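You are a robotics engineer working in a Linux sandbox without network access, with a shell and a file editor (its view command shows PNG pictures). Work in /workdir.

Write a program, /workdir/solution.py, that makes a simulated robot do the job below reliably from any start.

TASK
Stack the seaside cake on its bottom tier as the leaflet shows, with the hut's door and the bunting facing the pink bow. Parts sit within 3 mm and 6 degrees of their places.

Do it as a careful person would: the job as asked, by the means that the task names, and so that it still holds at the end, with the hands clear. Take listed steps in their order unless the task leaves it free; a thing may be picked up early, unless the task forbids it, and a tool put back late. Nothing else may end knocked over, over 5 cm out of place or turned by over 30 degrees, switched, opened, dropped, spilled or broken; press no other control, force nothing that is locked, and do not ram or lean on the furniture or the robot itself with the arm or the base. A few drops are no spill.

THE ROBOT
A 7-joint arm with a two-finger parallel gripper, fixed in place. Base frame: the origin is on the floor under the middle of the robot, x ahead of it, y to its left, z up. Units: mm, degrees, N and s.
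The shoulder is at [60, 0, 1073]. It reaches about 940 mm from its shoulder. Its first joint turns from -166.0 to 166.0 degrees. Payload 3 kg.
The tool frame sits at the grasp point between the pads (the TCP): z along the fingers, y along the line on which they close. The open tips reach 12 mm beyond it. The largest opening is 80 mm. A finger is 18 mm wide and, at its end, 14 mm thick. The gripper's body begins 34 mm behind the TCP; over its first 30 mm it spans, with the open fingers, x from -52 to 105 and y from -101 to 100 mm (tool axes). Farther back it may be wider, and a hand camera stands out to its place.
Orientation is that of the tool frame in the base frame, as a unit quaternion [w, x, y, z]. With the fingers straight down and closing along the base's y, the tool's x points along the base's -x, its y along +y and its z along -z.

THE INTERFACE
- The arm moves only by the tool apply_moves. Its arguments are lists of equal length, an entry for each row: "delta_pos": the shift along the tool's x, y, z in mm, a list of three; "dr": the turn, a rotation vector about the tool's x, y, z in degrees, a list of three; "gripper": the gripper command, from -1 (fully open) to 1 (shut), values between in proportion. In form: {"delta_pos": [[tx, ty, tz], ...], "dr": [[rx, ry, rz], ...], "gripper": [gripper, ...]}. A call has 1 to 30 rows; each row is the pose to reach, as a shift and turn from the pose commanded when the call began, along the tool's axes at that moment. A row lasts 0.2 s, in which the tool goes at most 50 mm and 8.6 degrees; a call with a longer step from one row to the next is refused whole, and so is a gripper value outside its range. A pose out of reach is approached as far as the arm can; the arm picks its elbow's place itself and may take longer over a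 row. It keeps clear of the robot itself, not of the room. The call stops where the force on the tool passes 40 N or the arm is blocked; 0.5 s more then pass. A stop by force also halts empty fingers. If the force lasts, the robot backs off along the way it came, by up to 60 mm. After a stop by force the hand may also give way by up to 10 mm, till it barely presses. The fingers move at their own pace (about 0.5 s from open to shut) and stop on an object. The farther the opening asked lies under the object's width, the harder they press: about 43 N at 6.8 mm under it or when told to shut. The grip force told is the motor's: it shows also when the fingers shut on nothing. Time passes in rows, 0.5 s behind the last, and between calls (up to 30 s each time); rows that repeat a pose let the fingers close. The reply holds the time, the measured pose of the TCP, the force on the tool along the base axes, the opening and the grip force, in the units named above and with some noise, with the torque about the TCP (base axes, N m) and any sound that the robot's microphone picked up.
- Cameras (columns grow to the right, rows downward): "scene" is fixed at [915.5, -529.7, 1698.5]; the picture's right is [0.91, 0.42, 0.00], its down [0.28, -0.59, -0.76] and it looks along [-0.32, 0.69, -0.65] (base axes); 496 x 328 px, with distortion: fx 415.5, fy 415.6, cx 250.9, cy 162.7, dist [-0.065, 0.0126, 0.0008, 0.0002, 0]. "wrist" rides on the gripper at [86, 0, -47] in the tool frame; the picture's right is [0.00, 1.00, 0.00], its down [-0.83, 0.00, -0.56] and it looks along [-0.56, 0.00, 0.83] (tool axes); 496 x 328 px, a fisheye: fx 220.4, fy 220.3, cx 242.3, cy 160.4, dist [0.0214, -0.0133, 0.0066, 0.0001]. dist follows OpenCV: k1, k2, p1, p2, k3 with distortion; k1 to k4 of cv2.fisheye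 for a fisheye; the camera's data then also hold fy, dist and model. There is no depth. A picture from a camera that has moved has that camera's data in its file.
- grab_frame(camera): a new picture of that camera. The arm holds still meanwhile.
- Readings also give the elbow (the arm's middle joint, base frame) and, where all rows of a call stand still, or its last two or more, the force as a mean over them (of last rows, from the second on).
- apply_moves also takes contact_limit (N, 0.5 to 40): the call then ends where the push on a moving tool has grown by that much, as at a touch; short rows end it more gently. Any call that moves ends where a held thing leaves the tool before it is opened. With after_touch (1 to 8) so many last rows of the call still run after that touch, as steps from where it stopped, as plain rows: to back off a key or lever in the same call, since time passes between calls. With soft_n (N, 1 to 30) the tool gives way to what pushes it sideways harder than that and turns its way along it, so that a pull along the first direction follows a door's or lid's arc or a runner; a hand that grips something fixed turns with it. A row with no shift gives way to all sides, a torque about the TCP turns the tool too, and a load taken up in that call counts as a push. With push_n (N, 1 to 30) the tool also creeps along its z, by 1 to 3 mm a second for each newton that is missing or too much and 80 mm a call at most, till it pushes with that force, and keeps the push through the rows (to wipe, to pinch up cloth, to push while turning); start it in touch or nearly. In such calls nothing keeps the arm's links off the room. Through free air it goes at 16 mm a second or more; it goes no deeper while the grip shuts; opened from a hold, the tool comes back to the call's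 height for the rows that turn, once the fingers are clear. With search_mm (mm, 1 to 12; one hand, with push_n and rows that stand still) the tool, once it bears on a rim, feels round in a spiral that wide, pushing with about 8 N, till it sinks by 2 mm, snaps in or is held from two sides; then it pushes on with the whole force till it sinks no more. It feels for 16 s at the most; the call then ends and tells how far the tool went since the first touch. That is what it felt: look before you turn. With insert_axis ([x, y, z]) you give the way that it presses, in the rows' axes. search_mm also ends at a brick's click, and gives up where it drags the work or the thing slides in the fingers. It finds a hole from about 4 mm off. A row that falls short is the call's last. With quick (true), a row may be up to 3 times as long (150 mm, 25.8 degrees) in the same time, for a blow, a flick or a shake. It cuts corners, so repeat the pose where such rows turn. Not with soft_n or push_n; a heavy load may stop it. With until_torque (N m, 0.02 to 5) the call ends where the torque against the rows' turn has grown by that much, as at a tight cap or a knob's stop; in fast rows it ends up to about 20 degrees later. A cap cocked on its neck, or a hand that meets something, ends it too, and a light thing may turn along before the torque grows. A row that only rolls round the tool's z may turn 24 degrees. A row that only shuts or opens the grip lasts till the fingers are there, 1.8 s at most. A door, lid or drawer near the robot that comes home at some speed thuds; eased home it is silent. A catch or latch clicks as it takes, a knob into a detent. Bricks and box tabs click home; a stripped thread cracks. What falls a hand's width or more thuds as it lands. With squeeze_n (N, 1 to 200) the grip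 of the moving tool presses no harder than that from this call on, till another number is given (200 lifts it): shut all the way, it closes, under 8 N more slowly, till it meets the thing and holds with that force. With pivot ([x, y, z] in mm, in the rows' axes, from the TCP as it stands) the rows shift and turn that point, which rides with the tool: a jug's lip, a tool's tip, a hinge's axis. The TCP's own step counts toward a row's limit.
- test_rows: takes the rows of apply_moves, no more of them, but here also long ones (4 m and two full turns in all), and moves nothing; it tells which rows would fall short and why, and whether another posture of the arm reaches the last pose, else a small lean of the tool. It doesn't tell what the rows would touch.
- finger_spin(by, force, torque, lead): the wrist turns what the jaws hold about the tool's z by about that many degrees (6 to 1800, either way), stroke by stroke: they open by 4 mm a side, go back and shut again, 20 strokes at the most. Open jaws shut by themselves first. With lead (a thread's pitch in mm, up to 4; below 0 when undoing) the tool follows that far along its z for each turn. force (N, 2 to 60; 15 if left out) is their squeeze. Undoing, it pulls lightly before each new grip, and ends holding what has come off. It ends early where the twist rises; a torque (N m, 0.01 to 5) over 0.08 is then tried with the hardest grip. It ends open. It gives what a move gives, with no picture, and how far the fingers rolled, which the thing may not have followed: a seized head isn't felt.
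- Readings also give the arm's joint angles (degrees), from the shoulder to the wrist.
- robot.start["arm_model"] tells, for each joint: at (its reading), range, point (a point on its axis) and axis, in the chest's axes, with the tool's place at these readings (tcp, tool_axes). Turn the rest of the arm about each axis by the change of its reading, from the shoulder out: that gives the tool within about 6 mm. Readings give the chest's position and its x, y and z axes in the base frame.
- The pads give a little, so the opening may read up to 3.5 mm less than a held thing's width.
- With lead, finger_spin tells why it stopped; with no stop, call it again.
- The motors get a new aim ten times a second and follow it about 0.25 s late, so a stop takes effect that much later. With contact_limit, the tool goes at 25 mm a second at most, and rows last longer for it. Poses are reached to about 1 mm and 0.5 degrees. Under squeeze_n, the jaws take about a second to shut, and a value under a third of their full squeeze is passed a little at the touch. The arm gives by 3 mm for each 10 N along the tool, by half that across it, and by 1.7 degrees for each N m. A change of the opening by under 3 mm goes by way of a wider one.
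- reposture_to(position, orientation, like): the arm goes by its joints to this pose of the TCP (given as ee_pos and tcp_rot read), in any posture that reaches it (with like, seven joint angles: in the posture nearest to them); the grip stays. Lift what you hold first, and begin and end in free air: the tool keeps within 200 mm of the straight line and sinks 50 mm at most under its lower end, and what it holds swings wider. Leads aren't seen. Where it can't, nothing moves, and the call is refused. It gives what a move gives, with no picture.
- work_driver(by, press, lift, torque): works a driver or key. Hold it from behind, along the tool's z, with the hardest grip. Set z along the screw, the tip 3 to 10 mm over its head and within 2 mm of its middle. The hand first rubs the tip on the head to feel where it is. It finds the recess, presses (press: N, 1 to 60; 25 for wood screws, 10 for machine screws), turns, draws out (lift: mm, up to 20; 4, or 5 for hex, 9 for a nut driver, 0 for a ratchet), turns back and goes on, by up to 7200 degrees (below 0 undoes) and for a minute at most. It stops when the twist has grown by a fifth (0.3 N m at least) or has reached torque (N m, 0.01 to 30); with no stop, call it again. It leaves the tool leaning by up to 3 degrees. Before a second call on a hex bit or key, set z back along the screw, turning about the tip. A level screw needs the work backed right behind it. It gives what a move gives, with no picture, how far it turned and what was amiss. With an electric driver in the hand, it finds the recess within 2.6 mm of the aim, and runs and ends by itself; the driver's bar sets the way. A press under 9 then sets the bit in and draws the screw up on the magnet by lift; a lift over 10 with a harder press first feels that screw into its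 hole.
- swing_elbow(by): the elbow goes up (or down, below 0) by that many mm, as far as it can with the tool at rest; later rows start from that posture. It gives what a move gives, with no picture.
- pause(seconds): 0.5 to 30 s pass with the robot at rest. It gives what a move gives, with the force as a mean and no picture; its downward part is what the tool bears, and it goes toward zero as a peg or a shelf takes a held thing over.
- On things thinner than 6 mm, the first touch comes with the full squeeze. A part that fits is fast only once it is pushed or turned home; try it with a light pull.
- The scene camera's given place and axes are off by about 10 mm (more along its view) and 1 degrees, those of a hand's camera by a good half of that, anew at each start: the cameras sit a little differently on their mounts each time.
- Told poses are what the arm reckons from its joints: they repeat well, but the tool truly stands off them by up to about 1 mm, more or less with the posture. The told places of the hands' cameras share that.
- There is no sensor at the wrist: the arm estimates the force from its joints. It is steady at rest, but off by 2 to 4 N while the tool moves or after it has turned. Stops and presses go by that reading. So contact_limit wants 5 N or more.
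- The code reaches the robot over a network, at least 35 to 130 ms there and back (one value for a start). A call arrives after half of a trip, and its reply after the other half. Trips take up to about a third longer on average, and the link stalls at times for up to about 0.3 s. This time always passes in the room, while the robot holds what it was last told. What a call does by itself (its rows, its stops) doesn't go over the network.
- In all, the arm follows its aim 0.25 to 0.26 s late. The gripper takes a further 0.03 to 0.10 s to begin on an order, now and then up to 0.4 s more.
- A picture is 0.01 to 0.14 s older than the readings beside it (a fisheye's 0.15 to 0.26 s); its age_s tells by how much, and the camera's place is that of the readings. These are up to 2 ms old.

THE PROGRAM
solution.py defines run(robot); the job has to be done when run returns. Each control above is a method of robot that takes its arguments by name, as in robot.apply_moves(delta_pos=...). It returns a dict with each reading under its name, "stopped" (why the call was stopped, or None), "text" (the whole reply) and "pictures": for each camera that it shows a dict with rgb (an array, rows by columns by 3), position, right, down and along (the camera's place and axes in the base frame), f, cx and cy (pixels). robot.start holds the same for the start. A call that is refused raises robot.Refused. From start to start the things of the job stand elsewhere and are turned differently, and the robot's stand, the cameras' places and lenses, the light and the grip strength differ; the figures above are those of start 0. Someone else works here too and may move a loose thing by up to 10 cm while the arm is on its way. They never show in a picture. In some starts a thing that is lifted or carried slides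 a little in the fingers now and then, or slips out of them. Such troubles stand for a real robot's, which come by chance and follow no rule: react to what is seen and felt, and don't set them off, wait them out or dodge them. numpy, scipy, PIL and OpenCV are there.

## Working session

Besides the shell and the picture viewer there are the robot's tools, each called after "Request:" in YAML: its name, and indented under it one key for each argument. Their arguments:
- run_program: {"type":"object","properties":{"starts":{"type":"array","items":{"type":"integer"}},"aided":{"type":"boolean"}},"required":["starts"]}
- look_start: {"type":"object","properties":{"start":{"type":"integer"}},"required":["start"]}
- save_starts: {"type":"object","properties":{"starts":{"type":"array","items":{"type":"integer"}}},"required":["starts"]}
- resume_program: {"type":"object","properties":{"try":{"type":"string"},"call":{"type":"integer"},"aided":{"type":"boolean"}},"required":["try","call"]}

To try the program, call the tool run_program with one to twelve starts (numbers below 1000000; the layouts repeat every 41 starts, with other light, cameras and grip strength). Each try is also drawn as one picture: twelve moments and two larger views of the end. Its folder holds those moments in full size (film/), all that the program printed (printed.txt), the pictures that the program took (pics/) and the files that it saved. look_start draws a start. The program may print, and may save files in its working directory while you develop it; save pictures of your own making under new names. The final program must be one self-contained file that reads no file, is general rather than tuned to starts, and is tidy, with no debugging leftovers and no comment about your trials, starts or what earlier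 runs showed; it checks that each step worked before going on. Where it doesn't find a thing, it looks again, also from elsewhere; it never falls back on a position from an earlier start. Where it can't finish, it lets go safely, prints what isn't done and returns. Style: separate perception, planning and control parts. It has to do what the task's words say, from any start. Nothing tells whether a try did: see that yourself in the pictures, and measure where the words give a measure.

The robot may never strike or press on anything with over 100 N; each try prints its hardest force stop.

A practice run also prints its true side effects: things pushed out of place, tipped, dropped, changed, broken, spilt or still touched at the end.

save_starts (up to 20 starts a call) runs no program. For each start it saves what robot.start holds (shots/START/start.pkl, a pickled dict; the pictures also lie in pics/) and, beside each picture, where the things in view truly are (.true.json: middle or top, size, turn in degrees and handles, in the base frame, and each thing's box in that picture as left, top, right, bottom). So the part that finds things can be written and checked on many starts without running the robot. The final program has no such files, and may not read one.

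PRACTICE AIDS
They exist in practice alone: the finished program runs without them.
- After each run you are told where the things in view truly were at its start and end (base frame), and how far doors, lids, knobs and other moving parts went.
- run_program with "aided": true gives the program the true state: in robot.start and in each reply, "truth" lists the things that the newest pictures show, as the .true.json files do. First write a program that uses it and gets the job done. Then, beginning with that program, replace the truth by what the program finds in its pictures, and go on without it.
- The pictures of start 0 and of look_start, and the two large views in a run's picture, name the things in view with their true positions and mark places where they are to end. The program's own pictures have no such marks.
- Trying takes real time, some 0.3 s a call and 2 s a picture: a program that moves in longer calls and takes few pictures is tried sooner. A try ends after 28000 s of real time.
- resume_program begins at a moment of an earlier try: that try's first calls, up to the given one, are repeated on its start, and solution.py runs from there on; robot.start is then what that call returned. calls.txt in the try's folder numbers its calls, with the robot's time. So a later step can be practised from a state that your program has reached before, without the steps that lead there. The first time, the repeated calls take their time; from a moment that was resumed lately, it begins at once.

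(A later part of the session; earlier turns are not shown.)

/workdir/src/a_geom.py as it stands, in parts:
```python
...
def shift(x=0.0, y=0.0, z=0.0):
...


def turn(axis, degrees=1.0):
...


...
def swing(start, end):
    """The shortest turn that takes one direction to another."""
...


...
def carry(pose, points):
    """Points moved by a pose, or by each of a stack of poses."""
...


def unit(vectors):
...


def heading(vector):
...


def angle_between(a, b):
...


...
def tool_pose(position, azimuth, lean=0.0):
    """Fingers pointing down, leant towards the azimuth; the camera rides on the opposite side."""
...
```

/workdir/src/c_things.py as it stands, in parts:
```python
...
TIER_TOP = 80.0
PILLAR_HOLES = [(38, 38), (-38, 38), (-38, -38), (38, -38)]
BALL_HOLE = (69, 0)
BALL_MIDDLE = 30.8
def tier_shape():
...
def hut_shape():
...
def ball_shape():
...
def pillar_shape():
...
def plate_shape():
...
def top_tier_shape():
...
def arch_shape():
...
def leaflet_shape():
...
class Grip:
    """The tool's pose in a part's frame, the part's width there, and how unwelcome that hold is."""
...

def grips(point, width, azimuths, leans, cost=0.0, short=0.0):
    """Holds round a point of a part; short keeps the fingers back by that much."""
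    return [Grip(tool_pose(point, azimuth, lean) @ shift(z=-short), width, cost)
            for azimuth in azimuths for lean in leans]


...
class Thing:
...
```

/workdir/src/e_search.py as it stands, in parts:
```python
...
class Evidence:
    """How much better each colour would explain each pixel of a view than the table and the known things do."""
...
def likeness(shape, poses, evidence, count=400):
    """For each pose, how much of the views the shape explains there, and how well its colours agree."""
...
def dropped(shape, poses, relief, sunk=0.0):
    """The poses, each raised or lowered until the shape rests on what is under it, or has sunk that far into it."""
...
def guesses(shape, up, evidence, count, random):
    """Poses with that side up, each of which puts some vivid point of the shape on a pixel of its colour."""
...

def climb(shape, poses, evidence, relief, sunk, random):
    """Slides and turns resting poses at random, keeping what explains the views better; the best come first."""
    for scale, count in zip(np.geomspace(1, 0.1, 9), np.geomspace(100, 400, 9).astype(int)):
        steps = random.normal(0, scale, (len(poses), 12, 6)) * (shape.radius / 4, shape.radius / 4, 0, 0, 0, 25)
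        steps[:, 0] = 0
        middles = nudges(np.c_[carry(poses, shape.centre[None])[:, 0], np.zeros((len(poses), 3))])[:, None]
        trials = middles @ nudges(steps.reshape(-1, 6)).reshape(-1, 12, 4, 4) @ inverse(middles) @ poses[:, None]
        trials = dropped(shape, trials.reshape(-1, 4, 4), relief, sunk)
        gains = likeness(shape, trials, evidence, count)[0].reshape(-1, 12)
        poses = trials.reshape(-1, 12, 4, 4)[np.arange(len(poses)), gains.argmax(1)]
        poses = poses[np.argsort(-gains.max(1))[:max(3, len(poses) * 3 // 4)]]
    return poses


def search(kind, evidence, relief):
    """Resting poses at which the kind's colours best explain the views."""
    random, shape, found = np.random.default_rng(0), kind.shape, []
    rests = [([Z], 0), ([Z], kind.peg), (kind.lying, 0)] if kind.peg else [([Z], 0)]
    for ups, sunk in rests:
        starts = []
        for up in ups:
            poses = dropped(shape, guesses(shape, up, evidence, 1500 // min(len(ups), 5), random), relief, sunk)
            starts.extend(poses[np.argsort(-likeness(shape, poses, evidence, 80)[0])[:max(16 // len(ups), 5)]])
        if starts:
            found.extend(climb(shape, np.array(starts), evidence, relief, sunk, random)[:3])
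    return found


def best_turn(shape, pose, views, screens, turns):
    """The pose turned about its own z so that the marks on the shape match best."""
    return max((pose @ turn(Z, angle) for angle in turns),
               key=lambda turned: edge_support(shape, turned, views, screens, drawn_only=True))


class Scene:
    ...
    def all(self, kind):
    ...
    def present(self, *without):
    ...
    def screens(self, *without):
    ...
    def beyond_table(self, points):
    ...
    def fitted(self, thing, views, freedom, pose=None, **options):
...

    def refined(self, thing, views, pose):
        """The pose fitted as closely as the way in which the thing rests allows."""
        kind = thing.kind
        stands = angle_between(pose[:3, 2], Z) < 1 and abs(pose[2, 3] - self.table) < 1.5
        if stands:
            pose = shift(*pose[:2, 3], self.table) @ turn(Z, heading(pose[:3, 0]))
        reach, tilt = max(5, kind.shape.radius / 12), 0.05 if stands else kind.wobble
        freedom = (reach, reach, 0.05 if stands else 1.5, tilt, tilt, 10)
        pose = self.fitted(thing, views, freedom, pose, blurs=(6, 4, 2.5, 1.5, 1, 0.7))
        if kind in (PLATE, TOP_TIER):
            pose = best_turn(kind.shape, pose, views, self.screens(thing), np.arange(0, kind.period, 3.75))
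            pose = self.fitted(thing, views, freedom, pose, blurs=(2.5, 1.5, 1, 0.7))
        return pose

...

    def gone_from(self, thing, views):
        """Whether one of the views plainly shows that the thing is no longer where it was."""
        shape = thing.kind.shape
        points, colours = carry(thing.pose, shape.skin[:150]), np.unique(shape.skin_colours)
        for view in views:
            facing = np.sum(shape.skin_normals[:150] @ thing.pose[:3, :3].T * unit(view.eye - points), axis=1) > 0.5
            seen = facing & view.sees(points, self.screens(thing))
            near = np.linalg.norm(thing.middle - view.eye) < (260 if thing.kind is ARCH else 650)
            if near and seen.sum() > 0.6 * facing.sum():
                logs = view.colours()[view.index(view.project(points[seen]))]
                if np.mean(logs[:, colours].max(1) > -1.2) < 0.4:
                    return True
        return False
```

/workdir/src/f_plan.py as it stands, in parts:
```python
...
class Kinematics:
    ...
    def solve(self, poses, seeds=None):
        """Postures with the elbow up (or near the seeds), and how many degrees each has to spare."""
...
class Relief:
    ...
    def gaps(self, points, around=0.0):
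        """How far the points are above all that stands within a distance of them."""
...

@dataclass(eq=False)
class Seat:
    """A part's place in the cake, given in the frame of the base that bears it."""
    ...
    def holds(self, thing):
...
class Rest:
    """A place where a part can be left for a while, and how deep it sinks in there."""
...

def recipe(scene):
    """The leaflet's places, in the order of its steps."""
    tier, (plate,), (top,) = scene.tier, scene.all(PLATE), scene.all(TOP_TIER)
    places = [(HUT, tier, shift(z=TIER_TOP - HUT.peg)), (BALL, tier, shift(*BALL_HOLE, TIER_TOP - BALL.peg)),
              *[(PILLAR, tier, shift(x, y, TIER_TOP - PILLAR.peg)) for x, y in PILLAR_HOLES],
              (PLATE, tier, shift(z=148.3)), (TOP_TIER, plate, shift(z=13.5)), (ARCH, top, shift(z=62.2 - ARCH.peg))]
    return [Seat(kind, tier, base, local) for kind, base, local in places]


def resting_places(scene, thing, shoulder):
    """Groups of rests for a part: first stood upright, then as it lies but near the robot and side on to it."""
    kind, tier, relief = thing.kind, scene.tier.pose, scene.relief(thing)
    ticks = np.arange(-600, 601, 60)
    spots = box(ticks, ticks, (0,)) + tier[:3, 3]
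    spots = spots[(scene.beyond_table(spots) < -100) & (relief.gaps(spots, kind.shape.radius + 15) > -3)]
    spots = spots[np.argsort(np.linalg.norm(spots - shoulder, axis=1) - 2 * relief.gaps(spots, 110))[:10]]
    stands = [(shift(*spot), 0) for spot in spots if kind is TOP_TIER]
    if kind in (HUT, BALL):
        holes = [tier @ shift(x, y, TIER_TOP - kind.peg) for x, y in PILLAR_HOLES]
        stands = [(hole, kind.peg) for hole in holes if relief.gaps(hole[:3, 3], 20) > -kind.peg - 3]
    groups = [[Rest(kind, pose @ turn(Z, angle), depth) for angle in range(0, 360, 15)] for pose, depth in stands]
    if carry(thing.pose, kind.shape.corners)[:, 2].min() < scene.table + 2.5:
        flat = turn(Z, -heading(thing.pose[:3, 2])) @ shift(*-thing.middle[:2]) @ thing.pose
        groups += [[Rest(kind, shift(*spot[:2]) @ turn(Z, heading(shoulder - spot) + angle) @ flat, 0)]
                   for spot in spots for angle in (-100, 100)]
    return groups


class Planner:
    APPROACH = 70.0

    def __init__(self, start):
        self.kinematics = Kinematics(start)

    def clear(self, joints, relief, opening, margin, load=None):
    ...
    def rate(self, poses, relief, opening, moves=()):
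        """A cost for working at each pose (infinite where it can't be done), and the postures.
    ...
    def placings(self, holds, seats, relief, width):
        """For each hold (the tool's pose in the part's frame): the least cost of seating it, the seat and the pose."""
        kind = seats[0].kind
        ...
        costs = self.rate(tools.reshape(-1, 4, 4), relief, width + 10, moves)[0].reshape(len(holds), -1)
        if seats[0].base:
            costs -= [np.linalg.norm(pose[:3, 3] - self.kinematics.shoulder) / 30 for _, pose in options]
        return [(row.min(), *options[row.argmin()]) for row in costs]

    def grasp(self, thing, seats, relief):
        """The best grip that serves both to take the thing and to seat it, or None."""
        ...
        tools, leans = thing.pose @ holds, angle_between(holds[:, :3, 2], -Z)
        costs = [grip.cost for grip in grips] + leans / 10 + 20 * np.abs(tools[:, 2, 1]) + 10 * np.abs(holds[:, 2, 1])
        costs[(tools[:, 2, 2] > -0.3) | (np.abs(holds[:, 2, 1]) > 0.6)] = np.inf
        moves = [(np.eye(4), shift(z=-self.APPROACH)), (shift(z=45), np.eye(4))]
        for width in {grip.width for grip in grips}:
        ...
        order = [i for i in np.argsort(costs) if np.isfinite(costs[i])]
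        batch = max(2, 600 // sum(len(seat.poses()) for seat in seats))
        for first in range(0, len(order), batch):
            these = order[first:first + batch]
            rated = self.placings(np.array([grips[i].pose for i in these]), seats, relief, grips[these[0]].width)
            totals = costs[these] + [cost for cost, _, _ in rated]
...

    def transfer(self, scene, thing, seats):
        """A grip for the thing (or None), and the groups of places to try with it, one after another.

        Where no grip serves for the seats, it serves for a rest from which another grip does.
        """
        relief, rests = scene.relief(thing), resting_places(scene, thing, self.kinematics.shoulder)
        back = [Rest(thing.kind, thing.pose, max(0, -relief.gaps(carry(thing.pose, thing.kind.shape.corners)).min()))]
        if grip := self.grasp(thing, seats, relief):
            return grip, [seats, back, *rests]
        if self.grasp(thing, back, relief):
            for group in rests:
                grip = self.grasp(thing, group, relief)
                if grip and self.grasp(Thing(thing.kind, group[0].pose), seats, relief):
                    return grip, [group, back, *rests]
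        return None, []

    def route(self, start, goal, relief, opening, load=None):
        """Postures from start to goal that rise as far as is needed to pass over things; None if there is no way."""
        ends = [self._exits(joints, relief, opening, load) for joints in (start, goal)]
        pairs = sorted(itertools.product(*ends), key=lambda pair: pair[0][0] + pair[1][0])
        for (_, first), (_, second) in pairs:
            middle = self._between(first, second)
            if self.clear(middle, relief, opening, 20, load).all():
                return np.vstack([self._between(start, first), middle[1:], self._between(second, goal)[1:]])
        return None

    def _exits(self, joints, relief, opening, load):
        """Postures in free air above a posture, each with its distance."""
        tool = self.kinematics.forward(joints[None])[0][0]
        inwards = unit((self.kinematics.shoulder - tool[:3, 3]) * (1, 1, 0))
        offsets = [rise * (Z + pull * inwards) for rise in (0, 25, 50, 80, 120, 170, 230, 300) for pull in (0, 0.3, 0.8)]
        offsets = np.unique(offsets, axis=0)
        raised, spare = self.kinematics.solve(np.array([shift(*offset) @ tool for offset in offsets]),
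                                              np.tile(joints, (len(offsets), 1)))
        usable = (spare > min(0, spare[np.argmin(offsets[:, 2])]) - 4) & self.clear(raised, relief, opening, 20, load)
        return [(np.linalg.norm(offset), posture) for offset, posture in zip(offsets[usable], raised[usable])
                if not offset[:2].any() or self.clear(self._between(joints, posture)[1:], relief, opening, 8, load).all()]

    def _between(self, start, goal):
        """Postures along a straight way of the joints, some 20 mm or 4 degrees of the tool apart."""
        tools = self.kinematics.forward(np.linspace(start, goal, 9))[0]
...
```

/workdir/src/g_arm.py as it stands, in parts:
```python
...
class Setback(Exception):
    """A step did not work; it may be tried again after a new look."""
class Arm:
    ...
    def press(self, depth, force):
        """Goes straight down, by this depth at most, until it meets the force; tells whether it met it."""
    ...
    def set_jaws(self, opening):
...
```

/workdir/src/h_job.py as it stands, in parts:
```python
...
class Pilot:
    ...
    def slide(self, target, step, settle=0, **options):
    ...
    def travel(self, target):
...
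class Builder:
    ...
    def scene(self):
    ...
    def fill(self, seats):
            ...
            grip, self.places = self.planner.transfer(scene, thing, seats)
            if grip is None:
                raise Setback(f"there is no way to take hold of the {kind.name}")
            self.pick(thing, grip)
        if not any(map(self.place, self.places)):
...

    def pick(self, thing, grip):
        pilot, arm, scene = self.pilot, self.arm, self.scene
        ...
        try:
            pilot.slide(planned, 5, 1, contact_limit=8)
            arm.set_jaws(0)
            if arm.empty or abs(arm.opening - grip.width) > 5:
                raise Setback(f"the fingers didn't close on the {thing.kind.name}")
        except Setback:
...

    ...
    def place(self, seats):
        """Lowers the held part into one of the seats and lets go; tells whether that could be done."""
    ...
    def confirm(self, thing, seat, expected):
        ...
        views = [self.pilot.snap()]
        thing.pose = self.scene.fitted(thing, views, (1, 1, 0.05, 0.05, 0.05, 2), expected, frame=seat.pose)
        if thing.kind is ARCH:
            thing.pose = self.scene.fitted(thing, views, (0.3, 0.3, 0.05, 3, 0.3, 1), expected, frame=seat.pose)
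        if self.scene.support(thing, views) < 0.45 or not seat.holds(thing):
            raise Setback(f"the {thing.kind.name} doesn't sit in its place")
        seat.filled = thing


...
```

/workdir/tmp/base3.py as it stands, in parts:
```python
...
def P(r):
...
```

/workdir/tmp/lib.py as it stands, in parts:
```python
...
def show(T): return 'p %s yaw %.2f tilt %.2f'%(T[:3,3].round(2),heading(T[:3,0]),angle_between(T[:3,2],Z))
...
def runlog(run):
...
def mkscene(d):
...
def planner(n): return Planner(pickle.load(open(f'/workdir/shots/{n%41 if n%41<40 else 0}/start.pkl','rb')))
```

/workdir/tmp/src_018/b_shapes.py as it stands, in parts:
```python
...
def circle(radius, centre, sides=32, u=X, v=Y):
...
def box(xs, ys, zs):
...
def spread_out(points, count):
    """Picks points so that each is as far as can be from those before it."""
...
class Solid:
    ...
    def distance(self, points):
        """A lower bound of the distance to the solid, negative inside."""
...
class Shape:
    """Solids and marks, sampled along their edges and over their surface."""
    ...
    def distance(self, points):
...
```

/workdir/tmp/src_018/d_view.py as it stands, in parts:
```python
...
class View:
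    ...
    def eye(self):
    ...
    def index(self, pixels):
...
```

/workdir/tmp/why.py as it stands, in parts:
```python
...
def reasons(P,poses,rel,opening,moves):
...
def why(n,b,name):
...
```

View /workdir/tmp/s.png

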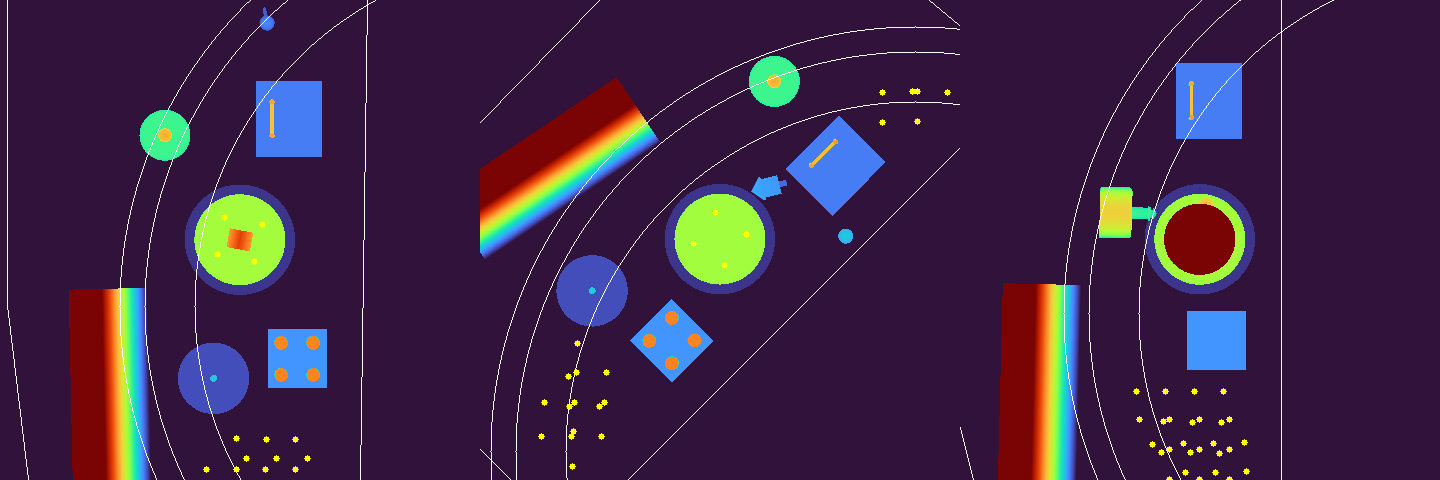

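```bash
cd /workdir; cp -r src tmp/src_022; python3 - <<'E'
def sub(p,a,b,n=1):
    s=open(p).read(); assert s.count(a)>=1,(p,a); open(p,'w').write(s.replace(a,b,n))
def between(p,a,b,new):
    s=open(p).read(); i=s.index(a); j=s.index(b,i) if b else len(s); open(p,'w').write(s[:i]+new+s[j:])
# ---- things
between('src/c_things.py','def grips(','@dataclass(eq=False)\nclass Thing','''def grips(point, width, azimuths, leans, cost=0.0, short=0.0, frame=np.eye(4)):
    """Holds round a point of a part; short keeps the fingers back by that much."""
    return [Grip(frame @ tool_pose(point, azimuth, lean) @ shift(z=-short), width, cost)
            for azimuth in azimuths for lean in leans]


def either_way(first, last):
    return [sign * lean for sign in (-1, 1) for lean in range(first, last + 1, 6)]


def tilted(degrees, rolls):
    """What points up in a part's frame when it lies tilted that far, on each of these sides."""
    return [(turn(Z, roll) @ turn(Y, degrees))[:3, 2] for roll in rolls]


ALL_ROUND = range(0, 360, 15)
ANY_LEAN = range(-90, 91, 6)


@dataclass(eq=False)
class Kind:
    name: str
    shape: Shape
    period: float = 360.0  # the turn about its z after which it fits its place again
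    peg: float = 0.0  # how deep it sinks into its place
    grips: list = field(default_factory=list)
    lying: list = field(default_factory=list)
    wobble: float = 3.0  # how far its tilt may differ from that of the nearest way to rest
    sockets: list = field(default_factory=list)  # the kinds that it bears, and where


HUT = Kind("beach hut", hut_shape(), 360, 16,
           grips((0, 0, 42), 32, (0, 180), ANY_LEAN) + grips((0, 0, 50.8), 44, (90, 270), ANY_LEAN, cost=4)
           + grips((0, 0, 58), 35, (0, 180), ANY_LEAN, cost=4)
           + grips((0, 0, 29), 36, (90, 270), either_way(54, 90), short=6)
           + grips((0, 0, 4), 9.4, range(0, 360, 90), either_way(90, 132), cost=6, short=3),
           tilted(83, (0, 180)) + tilted(86, (90, 270)) + tilted(138.7, (0, 180)))
BALL = Kind("beach ball", ball_shape(), 15, 18, grips((0, 0, BALL_MIDDLE), 28, ALL_ROUND, ANY_LEAN, short=5)
            + grips((0, 0, BALL_MIDDLE), 28, ALL_ROUND, ANY_LEAN, cost=4, short=7.5),
            tilted(70, range(0, 180, 30)) + tilted(100, range(0, 180, 45)), wobble=15)
PILLAR = Kind("cake pillar", pillar_shape(), 15, 38, grips((0, 0, 109), 25, ALL_ROUND, ANY_LEAN)
              + grips((0, 0, 109), 25, (0, 180), ANY_LEAN, cost=1, short=7)
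              + grips((0, 0, 74), 19.2, (0, 180), either_way(60, 120), cost=3, short=6)
              + grips((0, 0, 18), 17.4, (0, 180), either_way(78, 132), cost=6, short=6), tilted(90.5, (0,)))
ARCH = Kind("bunting arch", arch_shape(), 180, 20, grips((0, 0, 97), 4, (0, 180), range(-30, 31, 6))
            + [grip for x in (-34, 34) for grip in grips((x, 0, 58), 4.8, (90, 270), (-90, 90), cost=4, short=12)],
            tilted(89, (90,)))
TOP_TIER = Kind("top tier", top_tier_shape(), 180, 33.5, grips((0, 0, 83), 21.5, ALL_ROUND, range(-66, 67, 6))
                + grips((-31, 0, 0), 62, (90, 270), range(-48, 49, 6), cost=6, short=36, frame=turn(Y, 90)),
                tilted(90, (0,)), sockets=[(ARCH, shift(z=62.2 - ARCH.peg))])
PLATE = Kind("separator plate", plate_shape(), 22.5, 9, grips((0, 0, 32), 12, ALL_ROUND, range(-42, 43, 6)),
             sockets=[(TOP_TIER, shift(z=13.5))])
TIER = Kind("bottom tier", tier_shape(),
            sockets=[(HUT, shift(z=TIER_TOP - HUT.peg)), (BALL, shift(*BALL_HOLE, TIER_TOP - BALL.peg)),
                     *[(PILLAR, shift(x, y, TIER_TOP - PILLAR.peg)) for x, y in PILLAR_HOLES], (PLATE, shift(z=148.3))])
FOAM = Kind("foam block", Shape([Solid(box((-75, 75), (-65, 65), (0, 24.5)), "foam")], step=4), 180,
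            sockets=[(ARCH, turn(Z, side) @ shift(y=38.3, z=4)) for side in (0, 180)])
RACK = Kind("pillar block", Shape([Solid(box((-58, 58), (-58, 58), (0, 30.5)), "wood")], step=4), 90,
            sockets=[(PILLAR, shift(x, y, 4)) for x in (-32, 32) for y in (-32, 32)])
LEAFLET = Kind("leaflet", leaflet_shape())
PARTS = (HUT, BALL, PILLAR, PLATE, TOP_TIER, ARCH)
ROUND = (BALL, PILLAR, PLATE, TOP_TIER)
ARCH_PLAY = 2.3  # how far the arch can lean either way in its holes


def nearest_rest(kind, pose):
    """What would point up in the part's frame if it settled from this pose on a level surface."""
    ups = [Z] + [turn(Z, roll)[:3, :3] @ up for up in kind.lying for roll in range(0, 360, 3 if kind in ROUND else 360)]
    return max(ups, key=lambda up: up @ pose[2, :3])


''')
sub('src/c_things.py',"tilted(89, (90,)))","tilted(89, (90, 270)))")
# ---- search
p='src/e_search.py'
sub(p,'''def climb(shape, poses, evidence, relief, sunk, random):
    """Slides and turns resting poses at random, keeping what explains the views better; the best come first."""''',
'''def climb(shape, poses, evidence, relief, sunk, tilt, random):
    """Slides, turns and tilts resting poses at random, keeping what explains the views better; the best come first."""''')
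sub(p,"(shape.radius / 4, shape.radius / 4, 0, 0, 0, 25)","(shape.radius / 4, shape.radius / 4, 0, tilt, tilt, 25)")
between(p,'def search(','def best_turn','''def search(kind, evidence, relief, askew):
    """Poses at which the kind's colours best explain the views: as it rests on a level surface, or else askew."""
    random, shape, found = np.random.default_rng(0), kind.shape, []
    rests = [([Z], 0), ([Z], kind.peg), (kind.lying, 0)] if kind.peg else [([Z], 0)]
    if askew:
        rolls = (0,) if kind in ROUND else range(0, 360, 60)
        rests = [([up for tilt in range(first, first + 60, 15) for up in tilted(tilt, rolls)], 0) for first in (10, 70, 130)]
    for ups, sunk in rests:
        starts = []
        for up in ups:
            poses = dropped(shape, guesses(shape, up, evidence, 1500 // min(len(ups), 5), random), relief, sunk)
            starts.extend(poses[np.argsort(-likeness(shape, poses, evidence, 80)[0])[:max(16 // len(ups), 5)]])
        if starts:
            found.extend(climb(shape, np.array(starts), evidence, relief, sunk, 15 * askew, random)[:3])
    return found


''')
between(p,'    def refined(','    def gone_from','''    def leant(self, arch, views, pose):
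        """The arch's pose, leant in its holes as the views show it."""
        return max((pose @ turn(X, lean) for lean in np.linspace(-ARCH_PLAY, ARCH_PLAY, 5)),
                   key=lambda leant: self.support(arch, views, leant))

    def refined(self, thing, views, pose):
        """The pose fitted as closely as the way in which the thing rests allows."""
        kind, blurs = thing.kind, (6, 4, 2.5, 1.5, 1, 0.7)
        reach = max(5, kind.shape.radius / 12)
        freedom = (reach, reach, 1.5, kind.wobble, kind.wobble, 10)
        if angle_between(pose[:3, 2], Z) < 1 and abs(pose[2, 3] - self.table) < 1.5:
            pose = shift(*pose[:2, 3], self.table) @ turn(Z, heading(pose[:3, 0]))
            freedom = (reach, reach, 0.05, 0.05, 0.05, 10)
        elif angle_between(nearest_rest(kind, pose), pose[2, :3]) > 4:
            freedom = (reach, reach, 4, 12, 12, 10)
        elif kind is ARCH and pose[2, 2] > 0.9:
            pose, freedom = self.leant(thing, views, pose), (2, 2, 1, 1.5, 1.5, 2)
        pose = self.fitted(thing, views, freedom, pose, blurs=blurs)
        if kind in (PLATE, TOP_TIER, TIER):
            pose = best_turn(kind.shape, pose, views, self.screens(thing), np.arange(0, kind.period, 3.75))
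            pose = self.fitted(thing, views, freedom, pose, blurs=blurs[2:])
        return pose

    def sockets(self, thing):
        """The free places at which other things could bear the thing."""
        places = [base.pose @ local for base in self.present() for kind, local in base.kind.sockets if kind is thing.kind]
        return [place for place in places
                if all(np.linalg.norm(other.pose[:3, 3] - place[:3, 3]) > 10 for other in self.present(thing))]

    def locate(self, thing, views):
        """Looks for the thing in the views and tells whether it was found; if so, it is given its new pose."""
        kind, shape, found = thing.kind, thing.kind.shape, []
        evidence = [Evidence(view, self, self.screens(thing)) for view in views]
        known = [] if thing.pose is None else [thing.pose]
        sources = [lambda: self.sockets(thing), lambda: known + search(kind, evidence, self.relief(thing), False),
                   lambda: search(kind, evidence, self.relief(thing), True) if kind in PARTS else []]
        for source in sources:
            rough = np.array(source()).reshape(-1, 4, 4)
            best = np.argsort(-likeness(shape, rough, evidence)[0])[:4] if len(rough) else []
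            for pose in (self.refined(thing, views, rough[i]) for i in best):
                (gain,), (agreement,) = likeness(shape, pose[None], evidence)
                support = self.support(thing, views, pose)
                if support > 0.42 and agreement > 0.3:
                    found.append((gain * (0.5 + support), support, pose))
            found.sort(key=lambda entry: -entry[0])
            if found and found[0][1] > 0.62:
                break
        if found:
            thing.pose = found[0][2]
        return bool(found)

''')
# ---- plan
p='src/f_plan.py'
between(p,'def recipe(','class Planner','''def recipe(scene):
    """The leaflet's places, in the order of its steps."""
    bases = [scene.tier, *scene.all(PLATE), *scene.all(TOP_TIER)]
    return [Seat(kind, scene.tier, base, local) for base in bases for kind, local in base.kind.sockets]


def resting_places(scene, thing, shoulder):
    """Groups of rests for a part: those where it stands upright, and those where it lies near the robot."""
    kind, tier, relief = thing.kind, scene.tier.pose, scene.relief(thing)
    ticks = np.arange(-600, 601, 60)
    spots = box(ticks, ticks, (0,)) + tier[:3, 3]
    spots = spots[(scene.beyond_table(spots) < -100) & (relief.gaps(spots, kind.shape.radius + 15) > -3)]
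    spots = spots[np.argsort(np.linalg.norm(spots - shoulder, axis=1) - 2 * relief.gaps(spots, 110))[:12]]
    spots = spots[spread_out(spots, min(len(spots), 4))]
    stands = [(shift(*spot), 0) for spot in spots if kind in (PLATE, TOP_TIER)]
    if kind in (HUT, BALL):
        holes = [tier @ shift(x, y, TIER_TOP - kind.peg) for x, y in PILLAR_HOLES]
        stands = [(hole, kind.peg) for hole in holes if relief.gaps(hole[:3, 3], 20) > -kind.peg - 3]
    stands = [[Rest(kind, pose @ turn(Z, angle), depth) for angle in ALL_ROUND] for pose, depth in stands]
    if thing.tilt < 45:
        return stands, []
    flat = swing(thing.pose[:3, :3] @ nearest_rest(kind, thing.pose), Z) @ shift(*-thing.middle) @ thing.pose
    flat = shift(z=-carry(flat, kind.shape.corners)[:, 2].min()) @ turn(Z, -heading(flat[:3, 2])) @ flat
    return stands, [[Rest(kind, shift(*spot) @ turn(Z, heading(shoulder - spot) + angle) @ flat, 0)]
                    for spot in spots for angle in (-40, 40, -100, 100)]


''')
sub(p,'''        if seats[0].base:
            costs -= [np.linalg.norm(pose[:3, 3] - self.kinematics.shoulder) / 30 for _, pose in options]
''','''        if seats[0].base:
            costs -= [np.linalg.norm(pose[:3, 3] - self.kinematics.shoulder) / 30 for _, pose in options]
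        if kind is ARCH:  # it looks alike from behind, but keeps its front if it can
            costs[:, 1:] += 30
''')
sub(p,'''        costs = [grip.cost for grip in grips] + leans / 10 + 20 * np.abs(tools[:, 2, 1]) + 10 * np.abs(holds[:, 2, 1])
        costs[(tools[:, 2, 2] > -0.3) | (np.abs(holds[:, 2, 1]) > 0.6)] = np.inf
''','''        askew = np.abs(holds[:, 2, 1]) * (thing.kind is BALL)  # a finger would near the ball's stick
        costs = [grip.cost for grip in grips] + leans / 10 + 20 * np.abs(tools[:, 2, 1]) + 10 * askew
        costs[(tools[:, 2, 2] > -0.3) | (askew > 0.6)] = np.inf
''')
sub(p,'''        batch = max(2, 600 // sum(len(seat.poses()) for seat in seats))
''','''        if not seats:
            return grips[order[0]] if order else None
        batch = max(2, 600 // sum(len(seat.poses()) for seat in seats))
''')
sub(p,"rated = self.placings(np.array([grips[i].pose for i in these]), seats, relief, grips[these[0]].width)",
"rated = self.placings(holds[these], seats, relief, max(grips[i].width for i in these))")
between(p,'    def transfer(','    def route(','''    def transfer(self, scene, thing, seats):
        """A grip for the thing (or None), and the groups of places to try with it, one after another.

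        Where no grip serves for the seats, it serves for a rest from which they are one or two more grips away.
        """
        kind, relief = thing.kind, scene.relief(thing)
        if not self.grasp(thing, [], relief):
            return None, []
        stands, lying = resting_places(scene, thing, self.kinematics.shoulder)
        back = [Rest(kind, thing.pose, max(0, -relief.gaps(carry(thing.pose, kind.shape.corners)).min()))]
        if grip := self.grasp(thing, seats, relief):
            return grip, [seats, back, *stands, *lying]
        goals = [seats]
        for group in stands + lying:
            grip, rested = self.grasp(thing, group, relief), Thing(kind, group[0].pose)
            if group in stands and self.grasp(rested, seats, relief):
                goals.append(group)
            if grip and any(self.grasp(rested, goal, relief) for goal in goals if goal is not group):
                return grip, [group, back, *stands, *lying]
        return None, []

    def rake(self, scene, thing):
        """The start and end of a stroke of the shut fingers that shoves a thing into the open, or None."""
        others, everything = scene.relief(thing), scene.relief()
        points, strokes = carry(thing.pose, thing.kind.shape.skin), []
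        floor = points[:, 2].min()
        rolls = thing.kind in ROUND and thing.tilt > 45
        for angle, length, height in itertools.product(ALL_ROUND, (45, 75, 105), (4, 30, 68)):
            way, across = turn(Z, angle)[:3, :2].T
            met = points[(np.abs((points - thing.middle) @ across) < 14) & (points[:, 2] > floor + height)]
            passed = np.linspace(points, points + length * way, 8)
            free = others.gaps(passed[1:]).min() > min(others.gaps(points).min(), 0) - 3
            if len(met) > 3 and free and scene.beyond_table(passed[-1]).max() < -40:
                behind = thing.middle + way * (((met - thing.middle) @ way).min() - 22)
                cost = self._crowding(others, thing.middle + length * way) + height / 10 + length / 30
                cost += 8 * rolls * abs(thing.pose[:3, 2] @ across)
                strokes.append((cost, np.r_[behind[:2], floor + height + 12], (length + 8) * way))
        for _, behind, stroke in sorted(strokes, key=lambda entry: entry[0]):
            tools = np.array([shift(*behind + abs(lean) / 8 * Z) @ turn(Z, azimuth) @ turn(X, roll) @ tool_pose((0, 0, 0), 0, lean)
                              for azimuth in ALL_ROUND for lean in (0, -20, 20, -40, 40) for roll in (0,)])
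            tools = tools[np.isfinite(self.rate(tools, everything, 0, [(shift(z=45), np.eye(4))])[0])]
            if len(tools):
                moves = [(shift(*stroke * share), np.eye(4)) for share in (0.25, 0.5, 0.75, 1)]
                costs = self.rate(tools, others, 0, moves)[0] + angle_between(tools[:, :3, 2], -Z) / 10
                if np.isfinite(costs.min()):
                    return tools[costs.argmin()], shift(*stroke) @ tools[costs.argmin()]
        return None

    def _crowding(self, relief, point):
        """How hard it is to work at a point: for what stands round it, and for its distance."""
        around = np.vstack([circle(radius, point) for radius in (30, 60, 90, 120)])
        heights = np.minimum(point[2] - relief.gaps(around) - relief.table, 100)
        return heights.mean() + max(0, np.linalg.norm((point - self.kinematics.shoulder)[:2]) - 720) / 5

''')
sub(p,'''np.array([shift(*behind + abs(lean) / 8 * Z) @ turn(Z, azimuth) @ turn(X, roll) @ tool_pose((0, 0, 0), 0, lean)
                              for azimuth in ALL_ROUND for lean in (0, -20, 20, -40, 40) for roll in (0,)])''',
'''np.array([tool_pose(behind + abs(lean) / 12 * Z, azimuth, lean)
                              for azimuth in ALL_ROUND for lean in (0, -20, 20, -40, 40)])''')
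# ---- job
p='src/h_job.py'
sub(p,'''            if grip is None:
                raise Setback(f"there is no way to take hold of the {kind.name}")
''','''            if grip is None:
                return self.rake(thing)
''')
sub(p,'''    def pick(self, thing, grip):''','''    def rake(self, thing):
        """Shoves a part that can't be gripped where it is into the open."""
        pilot, arm = self.pilot, self.arm
        stroke = self.planner.rake(self.scene, thing)
        if stroke is None:
            raise Setback(f"there is no way to take hold of the {thing.kind.name}")
        start, end = stroke
        arm.set_jaws(0)
        pilot.travel(shift(z=45) @ start)
        pilot.slide(start, 5, contact_limit=8)
        arm.slide(end, 4, contact_limit=9)
        arm.slide(shift(*6 * unit((start - end)[:3, 3])) @ arm.aim, 4)
        thing.pose = shift(*(arm.aim - start)[:2, 3]) @ thing.pose
        pilot.slide(shift(z=45) @ arm.aim, 8)

    def pick(self, thing, grip):''')
sub(p,'''            pilot.slide(planned, 5, 1, contact_limit=8)
''','''            pilot.slide(planned, 5, 1, contact_limit=8)
            if thing.kind is ARCH and thing.tilt > 45 and arm.press(8, 6):  # so thin that the tips must graze the table
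                pilot.slide(shift(z=1) @ arm.aim, 1)
''')
between(p,'''        thing.pose = self.scene.fitted(thing, views, (1, 1, 0.05, 0.05, 0.05, 2)''','''        if self.scene.support(thing, views) < 0.45 or''','''        if thing.kind is ARCH:
            expected = self.scene.leant(thing, views, expected)
        tilt = 1 if thing.kind is ARCH else 0.05
        thing.pose = self.scene.fitted(thing, views, (1, 1, 0.05, tilt, 0.05, 2), expected, frame=seat.pose)
''')
E
cat > tmp/t1.py <<'E'
exec(open('/workdir/tmp/lib.py').read())
for run,n,kind,si in (('022_start96',96,BALL,1),('021_start80',80,HUT,0),('022_start44',44,TOP_TIER,7)):
    L=runlog(run); sc=mkscene(L[-1]); P=planner(n); th=sc.all(kind)[0]; rel=sc.relief(th); seats=recipe(sc)[si:si+1]
    t0=time.time(); g,pl=P.transfer(sc,th,seats); print(run,g and (g.width,g.cost,show(th.pose@g.pose)),pl and show(pl[0][0].pose),time.time()-t0)
    t0=time.time(); r=P.rake(sc,th); print('  rake',show(th.pose),r and [show(x) for x in r],time.time()-t0)
E
OMP_NUM_THREADS=1 python3 tmp/t1.py
```

```text
022_start96 None [] 44.86174511909485
  rake p [657.07 560.72 755.55] yaw -85.03 tilt 94.42 ['p [677.97 567.94 757.  ] yaw 30.00 tilt 160.00', 'p [597.8  546.46 757.  ] yaw 30.00 tilt 160.00'] 0.4741790294647217
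021_start80 None [] 0.23308587074279785
  rake p [597.6  258.94 754.17] yaw 14.22 tilt 86.18 ['p [550.24 282.66 782.95] yaw 120.00 tilt 160.00', 'p [630.41 304.14 782.95] yaw 120.00 tilt 160.00'] 0.6538450717926025
022_start44 (62, 6, 'p [273.05 744.85 824.79] yaw 178.39 tilt 162.00') p [-263.3   538.61  790.54] yaw -112.31 tilt 90.00 10.972979068756104
  rake p [262.85 776.32 790.69] yaw 177.89 tilt 90.25 ['p [195.13 758.49 820.59] yaw 75.00 tilt 180.00', 'p [292.99 701.99 820.59] yaw 75.00 tilt 180.00'] 3.4399452209472656
```

```bash
cd /workdir; cat > tmp/t1.py <<'E'
exec(open('/workdir/tmp/why.py').read().split('if A:')[0])
V=True
L=runlog('022_start96'); sc=mkscene(L[-1]); P=planner(96); th=sc.all(BALL)[0]; rel=sc.relief(th); seats=recipe(sc)[1:2]
st,ly=resting_places(sc,th,P.kinematics.shoulder)
for g in ly[:8]:
    t=Thing(BALL,g[0].pose); spin=shift(z=BALL_MIDDLE)@swing(Z,t.pose[2,:3])@shift(z=-BALL_MIDDLE)
    H=np.array([spin@x.pose for x in BALL.grips]); T=t.pose@H; ok=np.isfinite(P.rate(T,rel,48,[(np.eye(4),shift(z=-70)),(shift(z=45),np.eye(4))])[0])
    le=angle_between(H[:,:3,2],-Z); print(show(t.pose),P.grasp(th,g,rel) is not None,'min lean',le[ok&(abs(H[:,2,1])<0.6)].min().round(), 'with camera up', le[ok&(abs(H[:,2,1])<0.6)&(H[:,2,0]>0)].min(initial=999).round(),'down',le[ok&(abs(H[:,2,1])<0.6)&(H[:,2,0]<0)].min(initial=999).round())
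for name,S in [('seat',seats)]+[('stand',s[:1]) for s in st]:
    out=[]
    for lean in range(-78,79,6):
        H=tool_pose((0,0,BALL_MIDDLE),0,lean)@shift(z=-5); out.append((lean,np.isfinite(P.placings(H[None],[Rest(BALL,S[0].pose@turn(Z,a),18) for a in ALL_ROUND],rel,28)[0][0])))
    print(name,[l for l,o in out if o])
for lean in (30,36,42,48,-30,-36,-42,-48):
    print(lean,reasons(P,np.array([shift(-200,480,754.6)@tool_pose((0,0,0),120,lean)@shift(z=-s) for s in (5,7.5)]),rel,48,[]))
E
OMP_NUM_THREADS=1 python3 tmp/t1.py
```

```text
p [-222.77  511.08  759.67] yaw -23.08 tilt 100.00 False min lean 114.0 with camera up 114.0 down 114.0
p [-247.29  496.72  759.67] yaw 56.92 tilt 100.00 False min lean 73.0 with camera up 131.0 down 73.0
p [-205.74  496.98  759.67] yaw -83.08 tilt 100.00 False min lean 122.0 with camera up 122.0 down 122.0
p [-243.32  474.97  759.67] yaw 116.92 tilt 100.00 True min lean 70.0 with camera up 70.0 down 72.0
p [ 88.2  505.83 759.67] yaw -55.01 tilt 100.00 False min lean 112.0 with camera up 112.0 down 999.0Traceback (most recent call last):
  File "/workdir/tmp/t1.py", line 8, in <module>
    le=angle_between(H[:,:3,2],-Z); print(show(t.pose),P.grasp(th,g,rel) is not None,'min lean',le[ok&(abs(H[:,2,1])<0.6)].min().round(), 'with camera up', le[ok&(abs(H[:,2,1])<0.6)&(H[:,2,0]>0)].min(initial=999).round(),'down',le[ok&(abs(H[:,2,1])<0.6)&(H[:,2,0]<0)].min(initial=999).round())
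                                                                                                ~~~~~~~~~~~~~~~~~~~~~~~~~~~~~~^^
    return umr_minimum(a, axis, None, out, keepdims, initial, where)
ValueError: zero-size array to reduction operation minimum which has no identity
```

```bash
cd /workdir; cat > tmp/t1.py <<'E'
exec(open('/workdir/tmp/why.py').read().split('if A:')[0])
V=True
L=runlog('022_start96'); sc=mkscene(L[-1]); P=planner(96); th=sc.all(BALL)[0]; rel=sc.relief(th); seats=recipe(sc)[1:2]
K=P.kinematics; print(K.low,K.high)
st,ly=resting_places(sc,th,K.shoulder)
for z in (755,835,1000):
  for r in (500,600,700,800):
    row=[]
    for az in range(-180,180,30):
        ls=np.arange(-90,91,6); ok=K.solve(np.array([tool_pose(K.shoulder*(1,1,0)+(r*0.7071,r*0.7071,z),45+az,l) for l in ls]))[1]>0
        row.append('%d:%s'%(az,'%d..%d'%(ls[ok].min(),ls[ok].max()) if ok.any() else '-'))
    print(z,r,' '.join(row))
for name,S in [('seat',seats)]+[('stand',s[:1]) for s in st]:
    out=[]
    for lean in range(-78,79,6):
        H=tool_pose((0,0,BALL_MIDDLE),0,lean)@shift(z=-5); out.append((lean,np.isfinite(P.placings(H[None],[Rest(BALL,S[0].pose@turn(Z,a),18) for a in ALL_ROUND],rel,28)[0][0])))
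    o=[l for l,o in out if o]; print(name,min(o),max(o))
for lean in (24,30,36,42,48,-24,-30,-36,-42,-48):
    print(lean,reasons(P,np.array([shift(-300,480,sc.table+14.1)@tool_pose((0,0,0),120,lean)@shift(z=-s) for s in (5,7.5)]),rel,48,[]))
E
OMP_NUM_THREADS=1 python3 tmp/t1.py
```

```text
[-154.  -89. -154.   42. -110.   12. -199.] [154.  89. 154. 164. 110. 169. 109.]
755 500 -180:0..78 -150:18..84 -120:-90..-6 -90:-90..90 -60:-90..90 -30:-84..0 0:-78..0 30:-84..0 60:-90..90 90:-90..90 120:-90..90 150:0..84
755 600 -180:-6..48 -150:-30..48 -120:-90..-6 -90:-90..6 -60:-78..90 -30:-54..12 0:-48..6 30:-54..30 60:-78..90 90:-90..90 120:-90..78 150:-30..54
755 700 -180:-12..24 -150:-42..-24 -120:-90..-12 -90:-84..12 -60:-42..30 -30:-24..30 0:-24..12 30:-24..42 60:-42..90 90:-84..84 120:-90..42 150:-42..24
755 800 -180:-24..-6 -150:-54..-36 -120:-90..-18 -90:- -60:6..42 -30:6..42 0:6..24 30:6..54 60:6..90 90:- 120:-90..-6 150:-54..-6
835 500 -180:-6..84 -150:-30..78 -120:-90..-6 -90:-90..6 -60:-90..90 -30:-90..12 0:-84..6 30:-90..30 60:-90..90 90:-90..90 120:-90..90 150:-30..90
835 600 -180:-12..48 -150:-42..-24 -120:-90..-12 -90:-90..12 -60:-90..24 -30:-60..30 0:-48..12 30:-60..42 60:-90..90 90:-90..90 120:-90..90 150:-42..60
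835 700 -180:-18..24 -150:-48..-30 -120:-90..-12 -90:-90..18 -60:-42..30 -30:-24..36 0:-24..18 30:-24..48 60:-42..90 90:-90..90 120:-90..42 150:-48..24
835 800 -180:-30..0 -150:-60..-36 -120:-90..-18 -90:-6..6 -60:0..42 -30:0..48 0:0..30 30:0..60 60:0..90 90:-6..6 120:-90..0 150:-60..0
1000 500 -180:-24..90 -150:-54..-36 -120:-90..-12 -90:-90..12 -60:-90..36 -30:-90..42 0:-90..24 30:-90..54 60:-90..90 90:-90..90 120:-90..90 150:-54..90
1000 600 -180:-24..48 -150:-54..-36 -120:-90..-12 -90:-90..18 -60:-90..36 -30:-54..42 0:-48..24 30:-54..54 60:-90..90 90:-90..90 120:-90..90 150:-54..54
1000 700 -180:-30..18 -150:-60..-42 -120:-90..-18 -90:-90..24 -60:-42..48 -30:-24..48 0:-18..30 30:-24..60 60:-42..90 90:-90..90 120:-90..42 150:-60..24
1000 800 -180:-36..-6 -150:-66..-48 -120:-90..-24 -90:- -60:12..60 -30:6..60 0:6..36 30:6..66 60:12..90 90:- 120:-90..-12 150:-66..-6
seat -72 72
stand -78 72
stand -30 72
stand -72 30
stand -30 30
24 ['reach0', 'reach0']
30 ['reach0', 'reach0']
36 ['reach0', 'reach0']
42 ['reach0', 'reach0']
48 ['reach0', 'reach0']
-24 ['ok', 'ok']
-30 ['ok', 'ok']
-36 ['ok', 'ok']
-42 ['ok', 'ok']
-48 ['ok', 'ok']
```

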